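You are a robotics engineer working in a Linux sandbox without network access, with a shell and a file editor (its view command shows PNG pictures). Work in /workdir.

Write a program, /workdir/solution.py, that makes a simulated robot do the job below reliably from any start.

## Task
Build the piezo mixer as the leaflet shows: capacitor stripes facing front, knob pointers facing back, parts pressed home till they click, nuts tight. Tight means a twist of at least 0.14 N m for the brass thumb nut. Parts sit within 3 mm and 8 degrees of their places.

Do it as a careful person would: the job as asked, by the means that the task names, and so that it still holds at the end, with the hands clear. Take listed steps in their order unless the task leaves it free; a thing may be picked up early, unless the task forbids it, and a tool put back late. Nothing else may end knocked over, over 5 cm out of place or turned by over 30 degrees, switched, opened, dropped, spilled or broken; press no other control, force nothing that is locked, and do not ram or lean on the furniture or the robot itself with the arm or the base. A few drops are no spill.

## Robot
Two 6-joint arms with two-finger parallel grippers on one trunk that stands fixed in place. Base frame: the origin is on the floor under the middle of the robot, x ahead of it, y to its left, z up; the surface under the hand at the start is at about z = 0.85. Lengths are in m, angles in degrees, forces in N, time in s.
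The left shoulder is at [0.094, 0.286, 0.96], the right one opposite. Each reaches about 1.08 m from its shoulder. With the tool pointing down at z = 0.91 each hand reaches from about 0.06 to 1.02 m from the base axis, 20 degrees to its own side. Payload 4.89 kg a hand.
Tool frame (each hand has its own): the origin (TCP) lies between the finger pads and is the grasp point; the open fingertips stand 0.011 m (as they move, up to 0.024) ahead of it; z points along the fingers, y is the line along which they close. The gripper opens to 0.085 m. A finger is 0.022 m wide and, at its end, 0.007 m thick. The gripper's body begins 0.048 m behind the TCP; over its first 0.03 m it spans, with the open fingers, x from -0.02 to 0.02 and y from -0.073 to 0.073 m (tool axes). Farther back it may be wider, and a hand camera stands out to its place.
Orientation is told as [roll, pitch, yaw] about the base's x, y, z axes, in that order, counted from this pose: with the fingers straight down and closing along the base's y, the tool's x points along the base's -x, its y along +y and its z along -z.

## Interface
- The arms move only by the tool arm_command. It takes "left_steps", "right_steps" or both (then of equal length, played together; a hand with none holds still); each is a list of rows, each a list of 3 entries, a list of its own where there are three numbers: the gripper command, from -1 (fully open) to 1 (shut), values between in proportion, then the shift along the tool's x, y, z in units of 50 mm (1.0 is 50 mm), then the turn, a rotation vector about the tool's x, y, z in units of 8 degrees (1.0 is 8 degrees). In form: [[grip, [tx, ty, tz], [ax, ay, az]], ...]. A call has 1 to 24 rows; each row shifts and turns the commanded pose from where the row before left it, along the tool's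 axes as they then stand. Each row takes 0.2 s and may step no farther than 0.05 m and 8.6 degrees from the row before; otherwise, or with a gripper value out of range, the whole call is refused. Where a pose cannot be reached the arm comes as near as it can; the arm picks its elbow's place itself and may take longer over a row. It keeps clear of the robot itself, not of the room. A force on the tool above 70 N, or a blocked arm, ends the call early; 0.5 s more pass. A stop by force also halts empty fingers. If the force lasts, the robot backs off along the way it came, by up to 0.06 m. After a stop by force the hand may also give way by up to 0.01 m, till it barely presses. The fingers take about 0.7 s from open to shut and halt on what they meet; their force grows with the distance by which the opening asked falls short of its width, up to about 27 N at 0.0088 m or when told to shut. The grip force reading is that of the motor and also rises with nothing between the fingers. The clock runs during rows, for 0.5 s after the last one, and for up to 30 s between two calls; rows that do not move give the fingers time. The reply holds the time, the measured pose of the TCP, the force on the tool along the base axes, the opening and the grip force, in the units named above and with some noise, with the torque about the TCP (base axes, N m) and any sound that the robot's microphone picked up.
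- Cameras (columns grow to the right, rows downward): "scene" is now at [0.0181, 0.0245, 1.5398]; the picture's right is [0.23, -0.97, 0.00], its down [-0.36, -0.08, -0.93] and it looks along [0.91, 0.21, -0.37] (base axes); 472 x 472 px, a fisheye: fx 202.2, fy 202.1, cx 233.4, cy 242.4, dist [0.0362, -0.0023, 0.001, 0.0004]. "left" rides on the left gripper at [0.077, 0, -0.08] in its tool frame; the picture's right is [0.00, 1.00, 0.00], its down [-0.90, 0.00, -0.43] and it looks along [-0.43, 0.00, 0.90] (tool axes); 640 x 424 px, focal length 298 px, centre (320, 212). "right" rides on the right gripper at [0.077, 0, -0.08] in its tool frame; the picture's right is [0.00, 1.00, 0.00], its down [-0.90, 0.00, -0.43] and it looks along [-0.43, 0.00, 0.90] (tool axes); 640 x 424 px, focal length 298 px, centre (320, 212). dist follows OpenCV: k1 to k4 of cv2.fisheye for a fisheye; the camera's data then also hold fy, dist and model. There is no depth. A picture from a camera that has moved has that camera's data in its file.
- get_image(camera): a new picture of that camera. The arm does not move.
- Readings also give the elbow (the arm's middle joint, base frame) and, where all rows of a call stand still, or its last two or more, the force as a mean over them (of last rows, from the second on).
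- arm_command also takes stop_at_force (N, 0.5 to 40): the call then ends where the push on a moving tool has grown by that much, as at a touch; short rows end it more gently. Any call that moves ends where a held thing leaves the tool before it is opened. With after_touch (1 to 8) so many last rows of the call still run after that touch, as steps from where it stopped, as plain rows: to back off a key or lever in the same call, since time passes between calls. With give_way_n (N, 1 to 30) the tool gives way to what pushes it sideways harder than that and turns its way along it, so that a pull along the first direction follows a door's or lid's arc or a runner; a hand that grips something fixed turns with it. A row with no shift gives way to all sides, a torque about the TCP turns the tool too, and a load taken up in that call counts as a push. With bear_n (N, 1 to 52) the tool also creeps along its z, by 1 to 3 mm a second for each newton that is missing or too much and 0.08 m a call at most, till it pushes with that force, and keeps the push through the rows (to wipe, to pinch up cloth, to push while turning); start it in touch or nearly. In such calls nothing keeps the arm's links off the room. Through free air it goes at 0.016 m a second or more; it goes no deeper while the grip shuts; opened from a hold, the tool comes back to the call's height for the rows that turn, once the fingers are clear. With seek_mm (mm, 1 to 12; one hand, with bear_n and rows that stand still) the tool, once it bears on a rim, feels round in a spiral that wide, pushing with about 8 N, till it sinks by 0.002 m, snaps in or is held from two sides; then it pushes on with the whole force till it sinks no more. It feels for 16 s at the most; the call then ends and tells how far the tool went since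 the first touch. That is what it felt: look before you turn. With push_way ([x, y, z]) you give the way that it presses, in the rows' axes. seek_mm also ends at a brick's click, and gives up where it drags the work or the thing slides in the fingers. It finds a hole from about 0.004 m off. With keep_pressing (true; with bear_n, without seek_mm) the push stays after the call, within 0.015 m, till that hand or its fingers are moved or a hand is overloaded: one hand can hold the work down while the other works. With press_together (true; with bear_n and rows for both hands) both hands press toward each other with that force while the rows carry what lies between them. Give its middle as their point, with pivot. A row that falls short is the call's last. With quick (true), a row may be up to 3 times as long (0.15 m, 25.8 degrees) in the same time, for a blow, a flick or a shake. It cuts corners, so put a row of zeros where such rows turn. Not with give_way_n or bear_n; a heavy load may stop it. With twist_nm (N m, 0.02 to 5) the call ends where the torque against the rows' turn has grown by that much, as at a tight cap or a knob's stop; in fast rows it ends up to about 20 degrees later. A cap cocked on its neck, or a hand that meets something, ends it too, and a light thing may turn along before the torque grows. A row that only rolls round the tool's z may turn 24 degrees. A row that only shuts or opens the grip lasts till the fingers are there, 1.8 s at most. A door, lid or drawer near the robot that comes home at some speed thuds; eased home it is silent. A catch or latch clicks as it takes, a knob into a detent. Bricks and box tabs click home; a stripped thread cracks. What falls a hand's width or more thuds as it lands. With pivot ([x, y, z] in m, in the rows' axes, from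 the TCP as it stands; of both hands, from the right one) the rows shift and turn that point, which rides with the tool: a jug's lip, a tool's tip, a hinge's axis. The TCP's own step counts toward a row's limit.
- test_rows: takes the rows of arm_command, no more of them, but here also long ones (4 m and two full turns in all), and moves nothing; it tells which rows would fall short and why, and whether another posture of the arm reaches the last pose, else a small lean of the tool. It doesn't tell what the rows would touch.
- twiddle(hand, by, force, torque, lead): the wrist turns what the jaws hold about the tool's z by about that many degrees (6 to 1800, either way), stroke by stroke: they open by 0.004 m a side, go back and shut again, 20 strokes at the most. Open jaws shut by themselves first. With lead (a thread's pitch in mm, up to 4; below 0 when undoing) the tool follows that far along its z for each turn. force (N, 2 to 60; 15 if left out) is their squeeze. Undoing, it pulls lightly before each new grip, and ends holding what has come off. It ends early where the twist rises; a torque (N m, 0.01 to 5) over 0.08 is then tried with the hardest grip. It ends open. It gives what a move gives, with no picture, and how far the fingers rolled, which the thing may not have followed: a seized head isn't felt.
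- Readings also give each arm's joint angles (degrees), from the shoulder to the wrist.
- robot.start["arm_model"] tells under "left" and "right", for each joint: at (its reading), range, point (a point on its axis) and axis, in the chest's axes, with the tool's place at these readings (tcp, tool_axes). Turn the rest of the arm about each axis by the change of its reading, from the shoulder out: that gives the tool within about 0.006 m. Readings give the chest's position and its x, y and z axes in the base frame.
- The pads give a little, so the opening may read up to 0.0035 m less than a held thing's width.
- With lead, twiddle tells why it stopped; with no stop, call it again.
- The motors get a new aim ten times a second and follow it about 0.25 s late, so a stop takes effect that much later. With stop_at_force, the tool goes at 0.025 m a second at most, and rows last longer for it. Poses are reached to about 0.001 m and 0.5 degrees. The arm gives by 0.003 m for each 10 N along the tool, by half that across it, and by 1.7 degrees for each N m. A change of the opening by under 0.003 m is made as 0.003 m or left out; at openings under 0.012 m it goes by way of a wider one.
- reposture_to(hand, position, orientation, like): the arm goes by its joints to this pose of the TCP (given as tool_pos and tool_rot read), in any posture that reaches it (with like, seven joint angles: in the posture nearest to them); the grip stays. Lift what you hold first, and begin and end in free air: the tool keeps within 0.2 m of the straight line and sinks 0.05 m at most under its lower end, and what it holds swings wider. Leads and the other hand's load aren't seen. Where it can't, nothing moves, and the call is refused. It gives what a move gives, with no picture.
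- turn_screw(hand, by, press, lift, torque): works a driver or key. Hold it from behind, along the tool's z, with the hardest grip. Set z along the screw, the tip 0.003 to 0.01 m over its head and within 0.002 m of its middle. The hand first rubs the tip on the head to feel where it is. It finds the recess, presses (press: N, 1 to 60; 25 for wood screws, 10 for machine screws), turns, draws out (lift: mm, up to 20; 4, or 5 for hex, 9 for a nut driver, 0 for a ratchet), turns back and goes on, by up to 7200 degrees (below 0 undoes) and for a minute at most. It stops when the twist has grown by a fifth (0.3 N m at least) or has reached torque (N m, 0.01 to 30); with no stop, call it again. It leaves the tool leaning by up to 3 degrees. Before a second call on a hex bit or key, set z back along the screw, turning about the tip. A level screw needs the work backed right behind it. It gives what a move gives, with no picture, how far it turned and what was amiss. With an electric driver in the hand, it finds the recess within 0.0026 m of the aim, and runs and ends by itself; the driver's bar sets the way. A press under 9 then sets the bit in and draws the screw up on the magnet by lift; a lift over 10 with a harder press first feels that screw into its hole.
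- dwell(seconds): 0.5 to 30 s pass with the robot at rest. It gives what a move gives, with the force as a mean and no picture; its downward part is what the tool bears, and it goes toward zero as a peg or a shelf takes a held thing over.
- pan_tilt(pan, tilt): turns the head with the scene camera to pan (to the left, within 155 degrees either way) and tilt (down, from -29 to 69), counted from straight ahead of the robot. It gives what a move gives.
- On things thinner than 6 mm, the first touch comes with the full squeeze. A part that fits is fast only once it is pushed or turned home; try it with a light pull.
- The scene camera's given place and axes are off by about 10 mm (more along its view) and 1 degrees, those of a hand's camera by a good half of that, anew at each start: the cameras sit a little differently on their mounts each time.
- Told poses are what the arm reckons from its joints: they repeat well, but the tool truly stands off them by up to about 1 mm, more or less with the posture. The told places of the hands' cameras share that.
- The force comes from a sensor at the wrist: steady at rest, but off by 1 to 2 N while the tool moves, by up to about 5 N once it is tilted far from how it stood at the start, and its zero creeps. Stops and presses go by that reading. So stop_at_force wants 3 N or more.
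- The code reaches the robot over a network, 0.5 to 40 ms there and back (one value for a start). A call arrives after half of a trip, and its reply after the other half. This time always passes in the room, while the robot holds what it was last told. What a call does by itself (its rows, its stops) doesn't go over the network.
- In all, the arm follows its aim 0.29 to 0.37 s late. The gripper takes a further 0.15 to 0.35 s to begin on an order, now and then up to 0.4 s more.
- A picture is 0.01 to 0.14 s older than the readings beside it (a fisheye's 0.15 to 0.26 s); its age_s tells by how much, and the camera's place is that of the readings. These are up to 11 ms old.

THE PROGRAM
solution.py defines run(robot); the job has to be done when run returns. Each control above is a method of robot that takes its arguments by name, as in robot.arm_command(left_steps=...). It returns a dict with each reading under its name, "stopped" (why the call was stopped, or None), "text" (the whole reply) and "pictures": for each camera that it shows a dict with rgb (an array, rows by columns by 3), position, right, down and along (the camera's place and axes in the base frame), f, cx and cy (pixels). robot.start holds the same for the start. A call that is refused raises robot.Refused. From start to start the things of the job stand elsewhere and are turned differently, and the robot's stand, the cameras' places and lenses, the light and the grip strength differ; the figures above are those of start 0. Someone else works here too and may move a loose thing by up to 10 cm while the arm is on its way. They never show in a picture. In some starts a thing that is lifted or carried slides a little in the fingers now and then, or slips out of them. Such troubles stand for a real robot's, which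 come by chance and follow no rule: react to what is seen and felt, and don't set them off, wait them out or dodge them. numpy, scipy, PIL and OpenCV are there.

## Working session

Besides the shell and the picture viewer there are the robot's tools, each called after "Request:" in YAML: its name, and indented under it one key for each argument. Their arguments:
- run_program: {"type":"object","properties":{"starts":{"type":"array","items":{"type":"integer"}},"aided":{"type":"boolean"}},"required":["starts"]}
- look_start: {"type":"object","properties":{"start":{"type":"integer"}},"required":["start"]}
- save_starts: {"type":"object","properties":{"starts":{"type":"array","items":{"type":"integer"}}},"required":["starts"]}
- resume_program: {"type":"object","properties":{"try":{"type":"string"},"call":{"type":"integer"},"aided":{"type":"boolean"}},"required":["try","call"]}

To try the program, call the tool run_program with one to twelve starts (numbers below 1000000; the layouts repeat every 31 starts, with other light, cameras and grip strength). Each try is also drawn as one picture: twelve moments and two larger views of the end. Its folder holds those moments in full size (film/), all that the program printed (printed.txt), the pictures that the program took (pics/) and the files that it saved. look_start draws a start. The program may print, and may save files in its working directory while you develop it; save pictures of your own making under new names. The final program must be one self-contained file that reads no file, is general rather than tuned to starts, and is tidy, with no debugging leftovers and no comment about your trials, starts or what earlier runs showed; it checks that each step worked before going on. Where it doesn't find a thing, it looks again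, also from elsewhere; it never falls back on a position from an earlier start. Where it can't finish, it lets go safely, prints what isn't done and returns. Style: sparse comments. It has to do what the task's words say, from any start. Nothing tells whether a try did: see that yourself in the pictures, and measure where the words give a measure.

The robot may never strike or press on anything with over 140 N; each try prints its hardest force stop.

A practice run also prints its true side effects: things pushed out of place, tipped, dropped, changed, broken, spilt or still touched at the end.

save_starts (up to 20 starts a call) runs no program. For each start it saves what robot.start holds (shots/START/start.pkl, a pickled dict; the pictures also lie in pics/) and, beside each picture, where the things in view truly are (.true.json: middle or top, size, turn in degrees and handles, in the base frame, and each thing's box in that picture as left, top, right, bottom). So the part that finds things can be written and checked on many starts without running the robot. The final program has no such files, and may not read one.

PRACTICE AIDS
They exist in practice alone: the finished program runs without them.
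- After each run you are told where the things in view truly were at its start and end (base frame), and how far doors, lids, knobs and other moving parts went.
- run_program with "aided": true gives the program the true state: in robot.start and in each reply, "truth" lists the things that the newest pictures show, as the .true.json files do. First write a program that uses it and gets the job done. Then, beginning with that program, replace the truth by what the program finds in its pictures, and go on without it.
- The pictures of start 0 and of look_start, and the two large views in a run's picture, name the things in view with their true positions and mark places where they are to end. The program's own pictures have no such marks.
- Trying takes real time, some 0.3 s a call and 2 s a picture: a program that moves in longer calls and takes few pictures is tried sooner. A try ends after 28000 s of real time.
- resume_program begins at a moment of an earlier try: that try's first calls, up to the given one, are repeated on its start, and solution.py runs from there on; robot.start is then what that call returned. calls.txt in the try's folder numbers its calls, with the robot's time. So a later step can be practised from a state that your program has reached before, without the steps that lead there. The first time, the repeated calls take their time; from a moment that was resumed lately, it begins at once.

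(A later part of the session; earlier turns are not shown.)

```bash
cd /workdir && cat src/80_job*
```

```text
CRUISE = TABLE + 0.095
WRIST_SWEEP = 166


class Job:
    def __init__(self, robot):
        self.robot, self.steps = robot, leaflet_steps()
        self.arms = self.left, self.right = Arm(robot, "left"), Arm(robot, "right")
        self.mixer = Thing("chassis", Form(chassis_solids(), "board", 9))
        parts = [Thing(kind.name, kind.form) for kind, _ in self.steps]
        self.bench = Bench([self.mixer, Thing("rack", Form(rack_solids(), "pink", 7)), *parts])
        self.kinds = {kind.form: kind for kind, _ in self.steps}
        self.target = self.entered = None

    def survey(self):
        for arm in self.arms:
            arm.calibrate()
        views = [self.left.view(self.robot.start["pictures"]["left"])]
        wall = mat_edges(views)[3]
        for arm, y in ((self.right, wall - 0.63), (self.left, wall - 0.27)):
            for x, lean in ((0.36, 0), (0.72, 15), (0.58, 0)):
                arm.move(pose((x, y, TABLE + 0.28), rot(EY, -lean) @ DOWN), 0.045)
                views.append(arm.look())
            if arm is self.right:
                arm.move(self.parking(arm), 0.045)
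        self.bench.measure(views)
        self.bench.find(views)

    def parking(self, arm):
        return pose((0.35, -0.38, TABLE + 0.23) if arm is self.right else (0.4, min(0.38, self.bench.wall - 0.22), TABLE + 0.5), DOWN)

    def use(self, arm):
        """Takes the other arm out of the way."""
        other = self.right if arm is self.left else self.left
        if gap_between(other.tool, self.parking(other))[0] > 0.02:
            self.travel(other, self.parking(other))

    def aloft(self, arm, tool):
        """The pose straight above a tool pose at which hand and load clear everything, as far as the arm reaches."""
        points = np.concatenate([*hand_points(20, 20), *([arm.load_points()] if arm.load else [])])
        lifts = np.linspace(0, max(0, CRUISE - apply(tool, points)[:, 2].min()), 12)
        tools = shifted(np.tile(tool, (12, 1, 1)), lifts[:, None] * EZ)
        return tools[max(1, np.cumprod(joints_for(arm.side, tools)[1]).sum()) - 1]

    def rise(self, arm, **options):
        top = self.aloft(arm, arm.tool)
        if gap_between(top, arm.tool)[0] > 5 * MM and not arm.move(top, **options):
            raise Trouble("the hand was held back")

    def travel(self, arm, goal):
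        self.rise(arm)
        relief = self.bench.relief(*(a.load for a in self.arms))
        way = relief.transit(arm.side, arm.joints, joints_for(arm.side, goal)[0][0], arm.opening, arm.load_points())
        if way is None and all(gap_between(end, self.parking(arm))[0] > 0.02 for end in (arm.tool, goal)):
            self.travel(arm, self.parking(arm))
            return self.travel(arm, goal)
        if way is None:
            raise Trouble("there is no free way for the arm")
        arrived = arm.follow(way)
        distance, angle = gap_between(arm.tool, goal)
        if not arrived or distance > 0.01 or angle > 3:
            raise Trouble("the arm didn't get to its goal")

    def view_of(self, point, distance, way=-EZ, unlike=None):
        """A picture of a point from a distance, looking nearly along way, from another side than the view unlike."""
        turns = np.array([rot(EZ, yaw) @ rot(EY, lean) @ DOWN for yaw in range(0, 360, 20) for lean in (20, 5, -10, -25)])
        tools = np.array([pose(point - turn @ apply(LENS, (0, -0.2 * distance, distance)), turn) for turn in turns])
        relief, sight = self.bench.relief(*(arm.load for arm in self.arms)), unit(point - (tools @ LENS)[:, :3, 3])
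        new = sight @ unit(point - unlike.camera[:3, 3]) < 0.75 if unlike else True
        options = []
        for arm in self.arms:
            q, cost = posture(arm.side, tools, 0)
            cost = cost + np.abs(q - arm.joints).max(1) / 60 + (arm is self.right) - 10 * sight @ way
            usable = new & relief.arm_clear(arm.side, q) & (relief.headroom(tools, 0.085, arm.load_points()) > 0.025)
            options += [(c, arm, tool) for c, tool in zip(np.where(usable, cost, np.inf), tools)]
        cost, arm, tool = min(options, key=lambda option: option[0])
        if not np.isfinite(cost):
            return None
        self.use(arm)
        self.rise(arm)
        if not arm.load:
            arm.set_opening(0.085)
        self.travel(arm, tool)
        return arm.look()

    def search(self, thing):
        """Looks for a thing where it was last seen, then all over the mat."""
        bench = self.bench
        points = [] if thing.last_seen is None else [np.r_[thing.last_seen[:2, 3], TABLE]] * 2
        points += [np.array([x, y, TABLE]) for x in np.linspace(bench.front + 0.12, bench.foot - 0.08, 3)
                   for y in np.linspace(bench.wall - 0.13, bench.right + 0.13, 3)]
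        view = None
        for point in points:
            if thing.pose is None and (view := self.view_of(point, 0.3, unlike=view) or self.view_of(point, 0.3)):
                bench.review(view)
                bench.find([view])
        if thing.pose is None:
            raise Trouble(f"the {thing.name} can't be found")

    def inspect(self, thing):
        """Looks closely at a thing and its neighbours from two sides, at the ends of one that lies."""
        point, views = thing.middle, []
        for end in (1, -1):
            way = unit(end * thing.pose[:3, 2] * (1, 1, 0) - EZ)
            views += filter(None, [self.view_of(point, 0.17, way, views[0] if views else None)])
        near = {t: t.pose for t in self.bench.things
                if t.pose is not None and not t.form.large and np.linalg.norm(t.middle - point) < 0.06}
        if views:
            for other in near:
                other.lose()
            self.bench.find(views)
        for other, old in near.items():
            if other.pose is None and other is not thing:
                other.pose = old
            other.inspected = other.pose is not None

    def planner(self, thing, kind, seat):
        return Planner(self.arms, self.bench, kind, thing, [self.mixer.pose @ seat @ turn for turn in kind.turns])

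    def plan(self, kind, seat):
        """A part of a kind, its next carries, and whether they end in the seat."""
        bench = self.bench
        things = [t for t in bench.things if t.form is kind.form and t.pose is not None]
        things = [t for t in things if self.mixer.form.shape.depth(apply(inv(self.mixer.pose), t.middle)) < 0.02] or things
        planners = {thing: self.planner(thing, kind, seat) for thing in things}
        thing, route = min(((t, planners[t].finish(t.pose)) for t in things), key=lambda option: price(option[1]))
        for limit in (3.5, price(route) - 1) if price(route) > 4.5 else ():
            for other in things:
                if carry := planners[other].stop_over(limit):
                    return other, [carry], False
        if route:
            return thing, route, True
        neighbours = [t for t in bench.things if t.pose is not None and not t.form.large and t not in things
                      and any(np.linalg.norm(t.middle - thing.middle) < 0.06 for thing in things)]
        for other in things + neighbours:
            if carry := self.planner(other, self.kinds[other.form], seat).fetch():
                return other, [carry], False
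        self.target = things[0] if things else None
        raise Trouble(f"there is no way to take the {kind.name}")

    def pick(self, thing, carry):
        """Takes a thing from the table; false if it doesn't lie as planned."""
        arm, planned, opening = carry.arm, thing.pose, carry.width + 2 * FINGER_GAP
        self.use(arm)
        self.rise(arm)
        arm.set_opening(opening)
        self.travel(arm, self.aloft(arm, planned @ carry.grasp))
        for back, mm, degrees in ((0.035, 3, 8), (0.01, 1.5, 3)):
            view = arm.look()
            self.bench.review(view, thing)
            if not self.bench.track(thing, [view], mm, degrees):
                self.bench.find([view])
                return False
            tool = thing.pose @ carry.grasp
            distance, angle = gap_between(tool, planned @ carry.grasp)
            if distance > 0.01 or angle > 12 or not self.bench.relief(thing).room_for(tool[None], opening, carry.width, 1)[0]:
                return False
            way_in = unit(EZ - tool[2, 1] * tool[:3, 1])
            if not arm.move(shifted(tool, back * way_in), stop_at_force=8):
                raise Trouble("the hand met something on its way down")
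        if not arm.move(tool, 3 * MM, stop_at_force=6) and gap_between(arm.tool, tool)[0] > 2.5 * MM:
            raise Trouble(f"the fingers didn't get round the {thing.name}")
        arm.grasp(thing, carry)
        thing.home = thing.pose
        if not carry.loose:
            self.track_load(arm)
        self.rise(arm)
        return True

    def track_load(self, arm):
        view = arm.look()
        if not self.bench.track_held(arm.load, view):
            raise Trouble(f"the {arm.load.name} sits askew in the fingers")
        arm.held = inv(arm.tool) @ arm.load.pose
        return view

    def put_down(self, arm, end, loose):
        """Lowers the load till it touches the table, lets go and sees how it lies."""
        thing = arm.load
        self.travel(arm, self.aloft(arm, end @ inv(arm.held)))
        if not loose:
            self.track_load(arm)
        tool = end @ inv(arm.held)
        if arm.move(shifted(tool, 0.012 * EZ), stop_at_force=6):
            arm.move(shifted(tool, -0.012 * EZ), 2 * MM, stop_at_force=4)
        arm.release(FINGER_GAP)
        arm.follow([], rest=5)
        self.rise(arm)
        thing.lose()
        self.bench.find([arm.look()])
        self.search(thing)

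    def hand_over(self, kind, seat, give, take):
        """Passes the load to the other hand; gives that hand's carry."""
        giver, taker, thing = give.arm, take.arm, give.arm.load
        self.travel(giver, give.end @ inv(giver.held))
        self.track_load(giver)
        taker.set_opening(take.width + 0.014)
        self.travel(taker, thing.pose @ take.grasp @ pose(-0.06 * EZ))
        planner, views = self.planner(thing, kind, seat), []
        for back in (0.06, 0.025):
            views.append(taker.look())
            for view in views:
                view.hands[1:] = [(finger_shape(round(giver.opening / MM)), thing.pose @ inv(giver.held))]
            self.bench.show(views, thing)
            play = np.array([2.5, 2.5, 0.5, 0.5, 0.5, 0.5, 4 * thing.form.spin]) / len(views)
            T, found = refit(views, thing.form, thing.pose, play, views[-1].camera[:3, :3], any_spin=True)
            dbg("  offered", DIFF(thing.pose, T), f"f{found:.2f} l{likeness(views, thing.form, T)[0]:.2f}", ERR(thing, T))
            grasp = inv(T) @ shifted(giver.tool, T[:3, 3] - apply(giver.tool, giver.held[:3, 3]))
            take = planner.take_over(taker, T, grasp, give.width)
            if not take or quality(views, thing.form, T, found) < 0.45:
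                raise Trouble(f"the {thing.name} can't be taken over as it is held")
            thing.pose, giver.held = T, inv(grasp)
            for distance in (back, back - 0.025):
                if not taker.move(T @ take.grasp @ pose(-distance * EZ), stop_at_force=6):
                    raise Trouble(f"the second hand didn't get round the {thing.name}")
        taker.grasp(thing, take)
        giver.release(7 * MM)
        giver.move(giver.tool @ pose(-0.06 * EZ), stop_at_force=8)
        thing.pose = taker.tool @ taker.held
        self.track_load(taker)
        self.use(taker)
        return take

    def line_up(self, arm, kind, seat):
        """Brings the load to just above its seat, steering by the pictures; false if the mixer isn't there."""
        thing = arm.load
        aside = pose(-0.035 * EX * thing.form.large)
        self.travel(arm, self.aloft(arm, self.mixer.pose @ seat @ inv(arm.held) @ aside))
        for height, play in ((7 * MM, 3), (2 * MM, 1)):
            view = self.track_load(arm)
            if not self.bench.track(self.mixer, [view], play, play / 2):
                self.bench.find([view])
                return False
            seen, _ = refit([view], self.mixer.form, self.mixer.pose, np.array([0.7, 0.7, 1, 0.3, 0.3, 0.3, 0]))
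            tool = pose((seen @ seat)[:3, 3], (self.mixer.pose @ seat)[:3, :3]) @ inv(arm.held)
            above = shifted(tool, (kind.rim + height) * EZ)
            if not joints_for(arm.side, [tool, above])[1].all():
                raise Trouble(f"the seat of the {thing.name} is out of reach")
            if gap_between(above, shifted(arm.tool, (above[2, 3] - arm.tool[2, 3]) * EZ))[0] > 3 * MM:
                arm.move(shifted(above, (arm.tool[2, 3] - above[2, 3]) * EZ), stop_at_force=6)
            if not arm.move(above, stop_at_force=6) and arm.tool[2, 3] > above[2, 3] + 0.012:
                raise Trouble(f"the {thing.name} met something above its seat")
        if not arm.stopped:
            arm.settle(above)
        return True

    def offset(self, thing, seat):
        """How far a part is beside and above its seat, and by how many degrees it leans."""
        T = inv(self.mixer.pose @ seat) @ thing.pose
        return np.linalg.norm(T[:2, 3]), T[2, 3], math.degrees(math.acos(np.clip(T[2, 2], -1, 1)))

    def insert(self, arm, kind, seat):
        for attempt, twist in enumerate((0, 0, 5, -5)):
            self.search(self.mixer)
            turned = seat @ pose(R=rot(EZ, twist * (kind.name == "capacitor")))
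            if self.line_up(arm, kind, turned) and self.push(arm, kind, seat, attempt):
                return
        raise Trouble(f"the {kind.name} didn't find its seat")

    def push(self, arm, kind, seat, attempt):
        """Presses a lined-up part in, feeling for the hole if it stops on the rim; false if it didn't go in."""
        thing, arm.clicked = arm.load, False
        force = min(kind.force, (0.82 + 0.06 * attempt) * arm.squeeze)
        arm.move(shifted(arm.tool, -(kind.rim + 4 * MM) * EZ), 2 * MM, stop_at_force=5)
        dbg("  touched", DIFF(self.mixer.pose @ seat, thing.pose), ERR(thing))
        if self.offset(thing, seat)[1] > kind.rim - 2 * MM or attempt and kind.name != "panel":
            arm.seek(force, 2 + attempt, undo_drift=kind.name not in ("nut", "panel"))
        if not arm.clicked:
            arm.press(force, rest=10)
        dbg("  pressed", arm.clicked, DIFF(self.mixer.pose @ seat, thing.pose), ERR(thing))
        if kind.name == "nut":
            return self.start_thread(arm, seat)
        if kind.name == "panel":
            return self.offset(thing, seat)[1] < 2.5 * MM
        if arm.clicked:
            return True
        seen = self.bench.track_held(thing, arm.look())
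        beside, above, lean = self.offset(thing, seat)
        return seen and beside < 3 * MM and lean < 8 and above < kind.rim - 2.5 * MM or arm.tug()

    def start_thread(self, arm, seat):
        """Turns a nut onto its stud as far as the wrist goes; true if it has caught."""
        if self.offset(arm.load, seat)[1] < 2.8 * MM:
            arm.held = arm.held @ NUT_OVER
            raise Trouble("the nut slides over the thread, so it is upside down")
        arm.press(4, rest=2)
        arm.swivel(arm.load.pose[:3, 3], -WRIST_SWEEP - SIDE[arm.side] * arm.joints[5], 8, bear_n=4, twist_nm=0.1)
        return arm.tug()

    def tighten(self, arm, thing, seat):
        """Runs a nut down in long strokes, then twists it tight."""
        grip = np.r_[thing.pose[:2, 3], (self.mixer.pose @ seat)[2, 3] + 4.1 * MM + finger_reach(arm.width)]
        for _ in range(12):
            if not arm.move(pose(grip, rot(EZ, rotvec(arm.tool[:3, :3] @ DOWN)[2]) @ DOWN), stop_at_force=12):
                raise Trouble("the fingers didn't get round the nut")
            arm.roll(-WRIST_SWEEP + SIDE[arm.side] * arm.joints[5])
            arm.jaws(0)
            if abs(arm.opening - arm.width) > 3 * MM:
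                raise Trouble("the fingers didn't close on the nut as expected")
            free = arm.roll(2 * WRIST_SWEEP, twist_nm=0.1)
            dbg("  stroke", free, arm.joints[5], ERR(thing, self.mixer.pose @ seat))
            if not free:
                arm.read(self.robot.twiddle(hand=arm.side, by=90, torque=0.2))
                arm.set_opening(arm.opening)
                if "torque" in arm.stopped:
                    arm.clicked = True
                    return
            arm.release()
        raise Trouble("the nut didn't come tight")

    def tap(self, arm, thing, seat):
        """Pushes a part home with the shut fingertips."""
        turn, top = arm.tool[:3, :3], apply(self.mixer.pose @ seat, thing.form.shape.outer[:, 2].max() * EZ)
        corner = np.array([-6 * MM * np.clip(20 * turn[2, 0], -1, 1), 0, finger_reach(0) - 5 * MM])
        tool = pose(top + 5 * MM * EZ - turn @ corner, turn)
        arm.move(shifted(arm.tool, (tool[2, 3] - arm.tool[2, 3] + 0.016) * EZ), stop_at_force=8)
        arm.jaws(0)
        arm.move(shifted(tool, 0.012 * EZ), stop_at_force=6)
        arm.move(shifted(tool, -0.012 * EZ), 1.5 * MM, stop_at_force=36)
        dbg("  tapped", arm.clicked, (arm.tool[2, 3] - tool[2, 3]) / MM)
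        arm.clicked |= abs(arm.tool[2, 3] - tool[2, 3]) < 1.2 * MM
        if not arm.clicked:
            raise Trouble(f"the {thing.name} didn't click home")

    def aim(self, arm, thing, seat, tool):
        """Grips a seated knob again and turns its pointer to the back."""
        turn = rotvec((self.mixer.pose @ seat @ inv(thing.pose))[:3, :3])[2]
        arm.set_opening(arm.width + 2 * RELEASE_GAP)
        if arm.move(shifted(tool, 0.02 * EZ), stop_at_force=8) and arm.move(tool, 3 * MM, stop_at_force=6):
            arm.jaws(0)
            arm.swivel(thing.pose[:3, 3], turn, 2, twist_nm=0.25)
            arm.release()

    def sits(self, arm, thing, seat):
        """Lifts the hand off a part and sees how it sits in its seat; false if it isn't there."""
        form = thing.form
        if self.aloft(arm, arm.tool)[2, 3] > arm.tool[2, 3] + 0.02:
            arm.move(shifted(arm.tool, 0.025 * EZ), stop_at_force=8)
        arm.set_opening(0.085)
        self.rise(arm)
        view = arm.look()
        thing.pose, thing.level = self.mixer.pose @ seat, True
        if not form.large and not self.bench.track(self.mixer, [view], 3, 1.5):
            self.search(self.mixer)
        self.bench.show([view], thing)
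        play = np.array([1, 1, 2, 0, 0, 0.5 * form.yaw, 5 * form.spin])
        thing.pose, found = refit([view], form, self.mixer.pose @ seat, play, any_spin=True)
        dbg("  seated", thing.name, DIFF(self.mixer.pose @ seat, thing.pose), f"f{found:.2f} l{likeness([view], form, thing.pose)[0]:.2f}", ERR(thing))
        _, above, lean = self.offset(thing, seat)
        return quality([view], form, thing.pose, found) > 0.35 and above < self.kinds[form].rim - 1.5 * MM and lean < 20

    def secure(self, kind, again):
        """Drives home and checks the part that was let go in its seat, which from then on is part of the mixer."""
        arm, thing, seat, tool = self.entered
        if again:
            self.use(arm)
            self.travel(arm, self.aloft(arm, tool))
        there = not again or self.sits(arm, thing, seat)
        if there and kind.name == "nut":
            arm.set_opening(arm.width + 2 * RELEASE_GAP)
            self.tighten(arm, thing, seat)
        elif there and kind.name != "panel" and (again or not arm.clicked):
            self.tap(arm, thing, seat)
        if not (there and self.sits(arm, thing, seat) or arm.clicked):
            self.entered = None
            thing.lose()
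            raise Trouble(f"the {thing.name} isn't in its seat")
        if self.offset(thing, seat)[1] > 2.5 * MM and not again:
            raise Trouble(f"the {thing.name} stands too high")
        for _ in range(3 * kind.name.endswith("knob")):
            if gap_between(self.mixer.pose @ seat, thing.pose)[1] > 3.5:
                self.aim(arm, thing, seat, tool)
                self.sits(arm, thing, seat)
        self.entered = None
        self.bench.things.remove(thing)
        solids = self.mixer.form.shape.solids + [solid.moved(seat) for solid in thing.form.shape.solids]
        self.mixer.form = Form(solids, "grey" if any(s.paint == "grey" for s in solids) else "board", 9)

    def advance(self, kind, seat):
        """Takes a part one leg of its way; true once it has been let go in its seat."""
        bench, parts = self.bench, [t for t in self.bench.things if t.form is kind.form]
        self.search(self.mixer)
        for thing in parts:
            if thing.last_seen is not None or all(t.pose is None for t in parts):
                self.search(thing)
        for thing in parts:
            if thing.pose is not None and not thing.form.large and not thing.inspected and any(
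                    t.pose is not None and t.askew and np.linalg.norm(t.middle - thing.middle) < 0.05 for t in bench.things):
                self.inspect(thing)
        if all(t.pose is None for t in parts):
            return False
        thing, route, final = self.plan(kind, seat)
        self.target, arm = thing, route[-1].arm
        dbg("plan", thing.name, final, [(c.arm.side, round(c.cost, 1), np.r_[c.grasp[:3, 3] / MM, c.grasp[:3, 2] * 10]) for c in route])
        if not self.pick(thing, route[0]):
            return False
        if not final:
            self.put_down(arm, route[0].end, route[0].loose)
            return False
        carry = self.hand_over(kind, seat, *route) if len(route) == 2 else route[0]
        seat = min((seat @ turn for turn in kind.turns), key=lambda s: self.seat_cost(arm, kind, s, carry.end))
        self.insert(arm, kind, seat)
        arm.release()
        self.entered = arm, thing, seat, arm.tool
        return True

    def seat_cost(self, arm, kind, seat, planned):
        if kind.name != "nut":
            return gap_between(self.mixer.pose @ seat, planned)[1]
        q, fine = joints_for(arm.side, self.mixer.pose @ seat @ inv(arm.held))
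        return -SIDE[arm.side] * q[0, 5] if fine[0] and abs(q[0, 5]) < WRIST_SWEEP else np.inf

    def recover(self):
        """Lets go safely of whatever a hand holds, and takes both hands up."""
        for arm in self.arms:
            if arm.load and arm.opening < arm.width / 4:
                arm.load.lose()
                arm.load = None
        for arm in sorted(self.arms, key=lambda arm: arm.load is not None):
            thing = arm.load
            if not thing:
                if arm.grip > 0.99 and arm.opening > 5 * MM:
                    arm.jaws(arm.opening + 2 * RELEASE_GAP)
                arm.move(arm.tool @ pose(-0.02 * EZ), stop_at_force=10)
                self.rise(arm, stop_at_force=15)
                continue
            self.use(arm)
            self.rise(arm, stop_at_force=12)
            spot = self.bench.free_spots(self.bench.relief(thing))[0]
            end = thing.form.rested(shifted(thing.pose, spot - thing.middle)[None])[0]
            self.put_down(arm, thing.home if thing.form.large else end, True)
        thing = self.target
        if not self.entered and thing in self.bench.things and thing.pose is not None and not thing.form.large:
            self.inspect(thing)

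    def let_go(self):
        """Sets down whatever a hand still holds, right where it is."""
        for arm in self.arms:
            if arm.load:
                arm.load = None
                arm.move(shifted(arm.tool, (TABLE - arm.tool[2, 3]) * EZ), 5 * MM, stop_at_force=4)
                arm.release(FINGER_GAP)
                arm.move(shifted(arm.tool, 0.08 * EZ), stop_at_force=15)

    def fit(self, kind, seat):
        troubles = []
        for _ in range(20):
            try:
                if troubles and troubles[-1]:
                    self.recover()
                again = bool(self.entered)
                if again or self.advance(kind, seat):
                    return self.secure(kind, again)
                troubles.append(None)
            except (Trouble, self.robot.Refused) as trouble:
                dbg("TROUBLE", trouble)
                troubles.append(trouble)
                if sum(map(bool, troubles)) > 6:
                    raise Trouble(trouble) from trouble
        raise Trouble(f"the {kind.name} didn't get into its seat")


def run(robot):
    job, done = Job(robot), 0
    try:
        job.survey()
        for kind, seat in job.steps:
            dbg("=====", kind.name, CHECKPOINT(job, done))
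            job.fit(kind, seat)
            done += 1
        for arm in job.arms:
            job.use(arm)
    except (Trouble, robot.Refused) as trouble:
        print(f"Stopped: {trouble}. Not done:", ", ".join(kind.name for kind, _ in job.steps[done:]))
        job.let_go()
```

```bash
cd /workdir && cat src/60_arm.py src/65_kinds.py src/70_route.py src/45_bench.py
```

```text
class Arm:
    def __init__(self, robot, side):
        self.robot, self.side = robot, side
        self.grip, self.mount, self.tint = -1.0, LENS, None
        self.load, self.held, self.width, self.clicked = None, np.eye(4), 0.0, False
        self.read(robot.start)

    def read(self, reply):
        side = self.side
        turn = Rotation.from_euler("xyz", reply[f"{side}_tool_rot"], degrees=True).as_matrix()
        self.tool = pose(reply[f"{side}_tool_pos"], turn @ DOWN)
        self.joints = np.array(reply[f"{side}_joint angles"])[[0, 1, 3, 4, 5, 6]]
        self.opening = float(np.clip(reply[f"{side}_gripper_width"], 0, 0.085))
        self.squeeze = reply[f"{side}_gripper_force"]
        self.stopped = reply["stopped"] or ""
        self.clicked |= any(sound in str(reply.get("heard")) for sound in ("snap", "click"))
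        if self.load:
            self.load.pose = self.tool @ self.held

    def follow(self, tools, rest=0, **options):
        """Moves through tool poses, then stands still for so many rows; false if it was stopped."""
        steps = [inv(a) @ b for a, b in zip([self.tool, *tools], tools)] + [np.eye(4)] * rest
        rows = [[self.grip, (s[:3, 3] / 0.05).tolist(), (rotvec(s[:3, :3]) / 8).tolist()] for s in steps]
        return self.send(rows, **options)

    def send(self, rows, **options):
        for first in range(0, len(rows), 24):
            self.read(self.robot.arm_command(**{f"{self.side}_steps": rows[first:first + 24]}, **options))
            if self.load and self.opening < self.width / 4:
                raise Trouble(f"the {self.load.name} slipped out of the fingers")
            if self.stopped:
                return False
        return True

    def roll(self, degrees, **options):
        count = math.ceil(abs(degrees) / 23.9)
        return self.send([[self.grip, [0, 0, 0], [0, 0, degrees / count / 8]]] * count, **options)

    def swivel(self, point, degrees, step, **options):
        """Turns the tool about the vertical through a point."""
        angles = np.linspace(0, degrees, math.ceil(abs(degrees) / step) + 1)[1:]
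        return self.follow([pose(point, rot(EZ, angle)) @ pose(-point) @ self.tool for angle in angles], **options)

    def move(self, goal, step=0.03, rest=0, **options):
        return self.follow(line(self.tool, goal, step), rest, **options)

    def settle(self, goal):
        for _ in range(2):
            if gap_between(self.tool, goal)[0] > 0.5 * MM:
                self.move(goal, stop_at_force=6)

    def set_opening(self, opening):
        self.grip = float(np.clip(1 - opening / 0.0425, -1, 1))

    def jaws(self, opening):
        self.set_opening(opening)
        self.follow([], rest=1)

    def grasp(self, thing, carry):
        """Shuts the jaws, which centre the thing and lay it flat between them."""
        self.jaws(0)
        if not (carry.width / 4 if carry.loose else carry.width - 4 * MM) < self.opening < carry.width + 4 * MM:
            raise Trouble(f"the fingers didn't close on the {thing.name} as expected")
        off = inv(self.tool) @ thing.pose @ carry.grasp
        self.held = pose(off[:3, 3] * (1, 0, 1), rot(EY, rotvec(off[:3, :3])[1])) @ inv(carry.grasp)
        self.load, self.width = thing, carry.width
        thing.pose = self.tool @ self.held

    def release(self, gap=RELEASE_GAP):
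        self.load = None
        self.jaws(self.width + 2 * gap)

    def load_points(self):
        return apply(self.held, self.load.form.body) if self.load else None

    def press(self, force, rest=6, way=(), **options):
        """Pushes straight down."""
        self.follow(list(way), rest, bear_n=force, push_way=(-self.tool[2, :3]).tolist(), **options)

    def seek(self, force, mm, undo_drift):
        """Feels for a hole and presses into it. Caught pins tip a part in the fingers; going back rights it."""
        start = self.tool
        self.press(force, seek_mm=mm)
        drift = (self.tool - start)[:3, 3] * (1, 1, 0)
        if undo_drift and not self.clicked and np.linalg.norm(drift) > 1.2 * MM:
            self.press(6, 2, line(self.tool, shifted(self.tool, 0.6 * MM * unit(drift) - drift), MM))

    def tug(self):
        """Pulls up lightly; true if the load is fast."""
        return not self.move(shifted(self.tool, 5 * MM * EZ), MM, stop_at_force=4)

    def look(self):
        return self.view(self.robot.get_image(camera=self.side)["pictures"][self.side])

    def view(self, picture):
        view = View(picture, self.tool, self.mount, self.tint)
        view.hands, self.tint = [(finger_shape(round(self.opening / MM)), self.tool)], view.tint
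        return view

    def calibrate(self):
        """Finds how the camera sits on its mount from the open fingers in the first picture."""
        tips = Shape(fingertip_solids(self.opening), 1, 20)
        view = View(self.robot.start["pictures"][self.side], self.tool, LENS, np.ones(3))
        view.mount = rough_mount(view, tips)
        seen, _ = fit_edges([view], tips, self.tool, spread(10, 0.7), (2, 1.2, 0.8))
        self.mount = inv(seen) @ view.camera


@functools.cache
def finger_shape(opening_mm):
    return Shape(finger_solids(opening_mm * MM), 50, 50)


def on_chassis(place, height, yaw=0):
    return pose(np.r_[place, height] * MM, rot(EZ, yaw))


class Kind:
    """A kind of part: how it is held, how its seat takes it and which turns of it are alike.

    Above its seat it first touches at the height rim; the fingertips stay above floor in its own frame (mm).
    Parts that never lie upright have grasps to give them to the other hand with.
    """

    def __init__(self, name, form, pinches, floor, rim, turns=(0,), lean=25, force=27, give=None):
        self.name, self.form, self.grasps, self.give = name, form, Grasps(pinches), give
        self.floor, self.rim, self.lean, self.force = (EZ, floor * MM), rim * MM, lean, force
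        self.turns = [pose(R=rot(EZ, turn)) for turn in turns]

    def steep(self, grasps):
        """Costs of grasps for putting the part in."""
        lean = np.degrees(np.arccos(np.clip(-grasps[:, 2, 2], -1, 1)))
        return np.where(lean < self.lean + 1, lean / 25, np.inf)


def leaflet_steps():
    """The parts and their seats on the chassis, in the leaflet's order."""
    upright, on_side, on_head = np.eye(3), rot(EX, 90), rot(EX, 180)
    rolled = [upright, *(on_side @ rot(EZ, angle) for angle in range(0, 360, 60)), on_head]
    battery = Kind("battery", Form(battery_solids(), "teal", 4.5, [upright, on_side, rot(EY, -90)], by_marks=print_up),
                   flat_pinches(EY, 26, 10, 8), 7, 6)
    beside_stripe = ((range(70, 111, 10), 0), ((0, 180), 1), (range(250, 291, 10), 2))
    capacitor = Kind("capacitor", Form(capacitor_solids(), "purple", 3.5, rolled, spin=1, by_marks=lid_up),
                     [p for angles, cost in beside_stripe for height, deep, more in ((13, 10, 0), (19, 5, 1.5))
                      for p in round_pinches(21.3, height, deep, cost + more, angles)], 3, 7,
                     give=Grasps(round_pinches(21.3, -1, 8, angles=range(0, 360, 5)), [0]))
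    module = Kind("module", Form(module_solids(), "orange", 4.5, [upright, on_side, on_head]),
                  [p for axis in (EX, EY) for p in flat_pinches(axis, 27.8, 8, 8) + flat_pinches(axis, 27.8, 11, 3, 1)],
                  2.5, 6.6, range(0, 360, 90))
    panel = Kind("panel", Form(panel_solids(), "grey", 8, stand=12), flat_pinches(EX, 53, 12, 8, y=6), 5, 13.7, lean=35, force=8)
    nut = Kind("nut", Form(nut_solids(), "brass", 3, [upright, on_side], yaw=0), round_pinches(20, 5, 3), 2, 9.8,
               range(0, 360, 30), lean=0, force=8)
    steps = [(battery, on_chassis(BATTERY_BAY, BOARD + 0.7))]
    steps += [(capacitor, on_chassis(place, SOCKET_TOP + 0.4)) for place in CAP_SOCKETS]
    steps += [(module, on_chassis(MODULE_SOCKET, SOCKET_TOP + 0.4))]
    for colour, x in CHANNEL_X.items():
        sides = flat_pinches(EY, 39, 15.7, 8) + flat_pinches(EY, 39, 15.7, 2.5, 1)
        card = Kind(f"{colour} card", Form(card_solids(colour), colour, 4, [rot(EY, 90), on_head]),
                    flat_pinches(EX, 11.6, 19.7, 7) + sides, 4.7, 6.5, (0, 180), give=Grasps(sides, range(-15, 16, 5)))
        steps += [(card, on_chassis((x, 0), SLOT_TOP + 0.7))]
    steps += [(panel, on_chassis((0, 0), POST_TOP - 0.4))] + [(nut, on_chassis(place, POST_TOP + 1.7)) for place in POSTS]
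    for colour, place in SHAFTS.items():
        across = 27.4 if colour == "black" else 19.4
        form = Form(knob_solids(colour, across), colour, 3, rolled, spin=1, by_marks=functools.partial(pointed, across / 2))
        knob = Kind(f"{colour} knob", form, round_pinches(across, 8, 5), 3, 10.2, force=19)
        steps += [(knob, on_chassis(place, POST_TOP + 3.5))]
    return steps


def cheapest(carries):
    return min(filter(None, carries), key=lambda carry: carry.cost, default=None)


def price(route):
    """How awkward one carry or a hand-over is; the slant that each hand-over has doesn't count."""
    return sum(carry.cost for carry in route) - 5 * (len(route) - 1) if route else np.inf


class Planner:
    """Finds the way of one part to its seat: in one hand, from hand to hand, or first to a stop-over."""

    def __init__(self, arms, bench, kind, thing, seats):
        self.arms, self.kind, self.seats, self.start = arms, kind, seats, thing.pose
        self.relief = bench.relief(thing)
        self.spots = bench.free_spots(self.relief)

    def carry(self, grasps, start, ends, floors=(), extra=None):
        return cheapest(plan_carry(arm, grasps, start, ends, floors, self.relief, extra) for arm in self.arms)

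    def finish(self, start):
        """The one or two carries that bring the part from a pose into its seat, or None."""
        kind = self.kind
        direct = self.carry(kind.grasps, start, self.seats, [kind.floor], kind.steep)
        routes = [direct and [direct]]
        if kind.give and price(routes[0]) > 4:
            routes += [self.hand_over(start, *pair) for pair in (self.arms, self.arms[::-1])]
        return min(routes, key=price)

    def hand_over(self, start, giver, taker):
        side = SIDE[taker.side]
        give = plan_carry(giver, self.kind.give, start, [start], [], self.relief)
        for spot in self.spots if give else ():
            offer = pose(spot + 0.085 * EZ, rot(EX, 45 * side) @ rot(EZ, 90 * side) @ DOWN)
            q, cost = posture(giver.side, offer[None])
            if np.isfinite(cost[0]) and self.relief.arm_clear(giver.side, q)[0]:
                give.end = offer @ inv(give.grasp)
                if take := self.take_over(taker, give.end, give.grasp, give.width):
                    return [give, take]
        return None

    def take_over(self, taker, start, other_grasp, other_width):
        """The carry that takes the part at a pose out of the other hand and into its seat."""
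        kind, fingers = self.kind, finger_shape(round(other_width / MM))
        width = round(kind.grasps.width.min() / MM)
        tips = hand_points(width + 14, width)[0][::3]

        def clear_of_giver(grasps):
            cost = kind.steep(grasps)
            usable = np.flatnonzero(np.isfinite(cost))
            into = inv(other_grasp) @ grasps[usable]
            gap = fingers.depth(tips @ into[:, :3, :3].transpose(0, 2, 1) + into[:, None, :3, 3]).min(1)
            cost[usable] += np.where(gap > 2 * MM, np.maximum(5 - gap / MM, 0) / 3, np.inf)
            return cost

        grasps = kind.grasps.where(kind.grasps.width < (width + 2) * MM)
        return plan_carry(taker, grasps, start, self.seats, [kind.floor], self.relief, clear_of_giver)

    def stop_over(self, limit):
        """A carry to a bare spot from where the part goes on at a price under limit, or at least lies nearer to upright."""
        form, start, fallback = self.kind.form, self.start, None
        rests = [rest for rest in form.rests if not (self.kind.give and rest[2, 2] > 0.9)]
        for spot in self.spots[:2]:
            for rest in rests:
                ends = list(form.lying(spot, [rest], 30))
                while ends and (carry := self.carry(self.kind.grasps, start, ends, [level_floor(ends[0])])):
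                    if max(price(self.finish(carry.end)), carry.cost) < limit:
                        return carry
                    if rest[2, 2] > start[2, 2] + 0.5 and limit == np.inf:
                        fallback = fallback or carry
                    ends = [end for end in ends if gap_between(end, carry.end)[1] > 40]
        return fallback

    def fetch(self):
        """A carry that brings the part to a bare spot in whatever pinch reaches it, tipped towards its usual way of lying."""
        form, start = self.kind.form, self.start
        middle = pose(apply(start, form.middle))
        grasps = Grasps(loose_pinches(apply(start, form.shape.points) - middle[:3, 3]), range(30, 155, 10))
        up = start[:3, :3] @ form.rests[0][2]
        up = -up if up[2] < 0 and self.kind.name.endswith("card") else up
        lean = math.degrees(math.acos(np.clip(up[2], -1, 1))) * (self.kind.name != "capacitor")
        for tip in sorted({min(lean, most) * (lean > 25) for most in (70, 50, 0)}, reverse=True):
            turns = [rot(EZ, yaw) @ rot(unit(np.cross(up + 1e-6, EZ)), tip) @ start[:3, :3] for yaw in range(0, 360, 45)]
            ends = [end @ inv(start) @ middle for spot in self.spots[:2] for end in form.rested(form.at(spot, np.array(turns)))]
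            if ends and (carry := self.carry(grasps, middle, ends, [level_floor(ends[0])])):
                carry.grasp, carry.end = inv(start) @ middle @ carry.grasp, carry.end @ inv(middle) @ start
                carry.loose = True
                return carry
        return None


GRID = np.stack(np.meshgrid(np.arange(0.1, 1.35, 0.005), np.arange(-0.5, 1, 0.005), [TABLE], indexing="ij"), -1)[:, :, 0]


class Thing:
    def __init__(self, name, form):
        self.name, self.form = name, form
        self.pose, self.level, self.last_seen, self.inspected, self.home = None, True, None, False, None

    @property
    def middle(self):
        return apply(self.pose, self.form.middle)

    @property
    def askew(self):
        """Whether a small thing lies otherwise than is usual for it."""
        usual = self.level and abs(self.pose[2, :3] @ self.form.rests[0][2]) > 0.9 and self.pose[2, 2] > -0.9
        return not self.form.large and not usual

    def lose(self):
        if self.pose is not None:
            self.pose, self.last_seen, self.inspected = None, self.pose, False


def table_map(views, paint):
    """The cells of the table's plane that show a paint in some view."""
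    cells = np.zeros(GRID.shape[:2], np.uint8)
    for view in views:
        mask = np.uint8((LIKELIHOOD[PAINT[paint]] > LIKELIHOOD.min(0) + 1.5).take(view.code))
        cells |= cv2.remap(mask, np.float32(view.project(GRID)), None, cv2.INTER_NEAREST)
    return cv2.morphologyEx(cells, cv2.MORPH_OPEN, disc(2))


def mat_edges(views):
    """The x of the mat's front and back and the y of its right and left, as far as the views show it."""
    count, label, stats, _ = cv2.connectedComponentsWithStats(table_map(views, "mat"))
    if count < 2:
        raise Trouble("the mat isn't in sight")
    mat = label == 1 + stats[1:, 4].argmax()
    return (*GRID[mat.sum(1) > 10, 0, 0][[0, -1]], *GRID[0, mat.sum(0) > 10, 1][[0, -1]])


class Bench:
    """What is known of the table and the things on it."""

    def __init__(self, things):
        self.things, self.furniture = things, []

    def measure(self, views):
        """Finds the mat, the walls at its left and back, the leaflet on it and the clutter to its right."""
        self.front, back, self.right, self.wall = mat_edges(views)
        x, y = GRID[..., 0], GRID[..., 1]
        paper = table_map(views, "paper") > table_map(views, "mat")
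        paper &= (x > self.front + 0.2) & (y > self.right) & (y < self.wall)
        paper = cv2.morphologyEx(np.uint8(paper), cv2.MORPH_OPEN, np.ones((1, 69), np.uint8)) > 0
        rows = np.flatnonzero(paper.any(1))
        foot, left = (x[rows[0], 0] - 0.005, y[0, paper[rows[0]]].max()) if len(rows) else (back - 0.2, self.wall)
        self.foot = foot
        foot, left, back, right, front = np.array([foot, left, back, self.right, self.front]) / MM
        solids = [box(foot + 100 + 5 * i, left - 210, 200 - 10 * i, 440, 17 * i, 17 * i + 17, "paper") for i in range(16)]
        solids += [box(back + 200, 0, 400, 2000, 0, 1000, "paper"), box(foot + 180, right - 300, 400, 600, 0, 320, "paper"),
                   box(front + 500, right - 335, 1000, 600, 0, 45, "paper")]
        self.furniture = [(Shape(solids, 2000, 2000), pose(TABLE * EZ))]

    def placed(self, *without):
        return self.furniture + [(t.form.shape, t.pose) for t in self.things if t.pose is not None and t not in without]

    def on_mat(self, point):
        return self.front < point[0] < self.foot + 0.15 and self.right < point[1] < self.wall

    def ground_at(self, point, form):
        """The relief of the large things if a part at a point may rest on one of them."""
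        large = [(t.form.shape, t.pose) for t in self.things if t.form.large and t.pose is not None]
        near = [(shape, T) for shape, T in large if shape.depth(apply(inv(T), point)) < form.radius]
        return Relief(near, self.wall) if near and (form.stand or not form.large) else None

    def show(self, views, *without):
        for view in views:
            view.expect(self.placed(*without))

    def find(self, views):
        """Looks for all things whose place isn't known, the large ones first."""
        lost = [t for t in self.things if t.pose is None]
        for group in [[t] for t in lost if t.form.large] + [[t for t in lost if not t.form.large]]:
            if not group:
                continue
            self.show(views)
            sites = self.sites(views, dict.fromkeys(t.form for t in group))
            worth = [[site[t.form][0] if t.form in site else 0 for site in sites] for t in group]
            for row, column in zip(*linear_sum_assignment(worth, maximize=True)):
                if worth[row][column] > 0.3:
                    self.place(group[row], views, *sites[column][group[row].form][1:])
                    dbg("found", group[row].name, group[row].middle / MM, group[row].pose[2, :3] * 10, group[row].level, round(worth[row][column], 2), ERR(group[row]))

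    def place(self, thing, views, T, level):
        """Settles the pose of a thing that was found; a nut looks alike from both sides, so it keeps its last sense."""
        form, play = thing.form, thing.form.play(2, 3, level)
        turns = (0, 180) if thing.name in ("rack", "panel") else (0,)
        fits = [refit(views, form, T @ pose(R=rot(EZ, turn)), play, any_spin=True) for turn in turns]
        T = max(fits, key=lambda fit: fit[1])[0]
        if form.spin and abs(T[2, 2]) < 0.9:
            T = right_way_round(views, form, T, play)
        if thing.name == "nut" and T[:3, 2] @ (EZ if thing.last_seen is None else thing.last_seen[:3, 2]) < 0:
            T = T @ NUT_OVER
        thing.pose, thing.level = T, level

    def sites(self, views, forms):
        """For each place where one of some forms may lie: how well each of them fits there, and how it would lie."""
        candidates = []
        for form in forms:
            for point in [p for p in sightings(views, form) if self.on_mat(p)][:2 if form.large else 8]:
                showing = [v for v in views if v.inside(v.project(point), -20 - 800 * form.radius)]
                T, level = pose_near(showing, form, point, self.ground_at(point, form))
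                like, area = likeness(showing, form, T)
                free = not any(overlap(form, T, t.form, t.pose) for t in self.things if t.pose is not None)
                for twin in (t.middle for t in self.things if t.form is form and t.pose is not None):
                    free &= not any(form.shape.hides(apply(inv(T), [twin]), apply(inv(T), v.camera[:3, 3]))[0] for v in showing)
                if like > 0.3 and area > 120 and free and self.on_mat(apply(T, form.middle)):
                    candidates.append((like * area, like, form, T, level))
        leaders, sites = [], []
        for odds, like, form, T, level in sorted(candidates, key=lambda c: -c[0]):
            same = [i for i, (_, other, at) in enumerate(leaders) if overlap(form, T, other, at) or overlap(other, at, form, T)]
            if not same:
                same = [len(sites)]
                leaders.append((odds, form, T))
                sites.append({})
            sites[same[0]].setdefault(form, (like * odds / leaders[same[0]][0], T, level))
        return sites

    def review(self, view, *without):
        """Looks anew for things that a view should show and doesn't, and for those that are missing."""
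        for thing in [t for t in self.things if t.pose is not None and t not in without]:
            distance = np.linalg.norm(thing.middle - view.camera[:3, 3])
            if distance < 0.4 and view.inside(view.project(thing.middle), 20):
                self.show([view], thing)
                like, area = likeness([view], thing.form, thing.pose)
                if like < -0.2 and area > 0.5 * thing.form.area * (view.f / distance) ** 2:
                    dbg("DOUBT", thing.name, round(like, 2), int(area), ERR(thing))
                    self.track(thing, [view], 3, 8)
        self.find([view])

    def track(self, thing, views, mm, degrees):
        """Refines the pose of a thing on the table from close views; false if they show that it isn't there."""
        form, upright = thing.form, abs(thing.pose[2, 2]) > 0.7
        self.show(views, thing)
        play = form.play(mm, degrees, thing.level) * (1, 1, 1, 1, 1, 1, upright)
        T, found = refit(views, form, thing.pose, play, any_spin=upright)
        if form.by_marks and not upright:
            T = form.by_marks(views, T)
        like, area = likeness(views, form, T)
        dbg("  track", thing.name, DIFF(thing.pose, T), f"f{found:.2f} l{like:.2f}", int(area), ERR(thing, T))
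        if area > (6000 if form.large else 300):
            if found > 0.3 and found + 0.2 * like > 0.5:
                thing.pose = T
            else:
                thing.lose()
        return thing.pose is not None

    def track_held(self, thing, view):
        """Refines the pose of a thing in the fingers, allowing for a slide where the view shows one; false if none fits."""
        form, axes = thing.form, view.tool[:3, :3]
        self.show([view], thing)
        standing = abs(thing.pose[:3, 2] @ axes[:, 2]) > 0.7
        play = np.array([0.5, 0.3, 0.2, 0, 0.2, 0.3 * form.yaw, 2.5 * form.spin * standing])
        T, found = refit([view], form, thing.pose, play, axes)
        play = np.array([1.5, 0.3, 3, 0, min(4, 0.2 / form.radius), 0.3 * form.yaw, 5 * form.spin * standing])
        slid, found_slid = refit([view], form, thing.pose, play, axes, any_spin=standing)
        dbg("  held", thing.name, DIFF(thing.pose, T, axes), f"f{found:.2f} l{likeness([view], form, T)[0]:.2f}", ERR(thing, T))
        distance, angle = gap_between(T, slid)
        dbg("    alt", DIFF(thing.pose, slid, axes), f"{found_slid - found:.2f}")
        if found_slid > found + 0.14 and (distance > 1.2 * MM or angle > 4):
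            T, found = slid, found_slid
            dbg("  SLID", thing.name, DIFF(thing.pose, T, axes), f"f{found:.2f} l{likeness([view], form, T)[0]:.2f}", ERR(thing, T))
        if likeness([view], form, T)[1] > 300 and quality([view], form, T, found) < 0.3:
            return False
        thing.pose = T
        return True

    def relief(self, *without):
        return Relief(self.placed(*without), self.wall)

    def free_spots(self, relief):
        """Bare places on the mat, those that both hands reach best coming first."""
        points = GRID[::2, ::2].reshape(-1, 3)
        x, y = points[:, 0], points[:, 1]
        points = points[(x > self.front + 0.07) & (x < self.foot - 0.1) & (y > self.right + 0.06) & (y < self.wall - 0.2)]
        points, spots = points[relief.under(points, 56) <= TABLE + MM], []
        for point in points[np.argsort(np.hypot(points[:, 0] - 0.42, points[:, 1] - 0.03))]:
            if len(spots) < 4 and all(np.linalg.norm(point - spot) > 0.07 for spot in spots):
                spots.append(point)
        return spots


def overlap(form, T, other, at):
    """Whether a good part of a thing would lie inside another."""
    core = 0.7 * form.body + 0.3 * form.middle
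    return np.mean(other.shape.depth(apply(inv(at) @ T, core)) < -0.5 * MM) > 0.2
```

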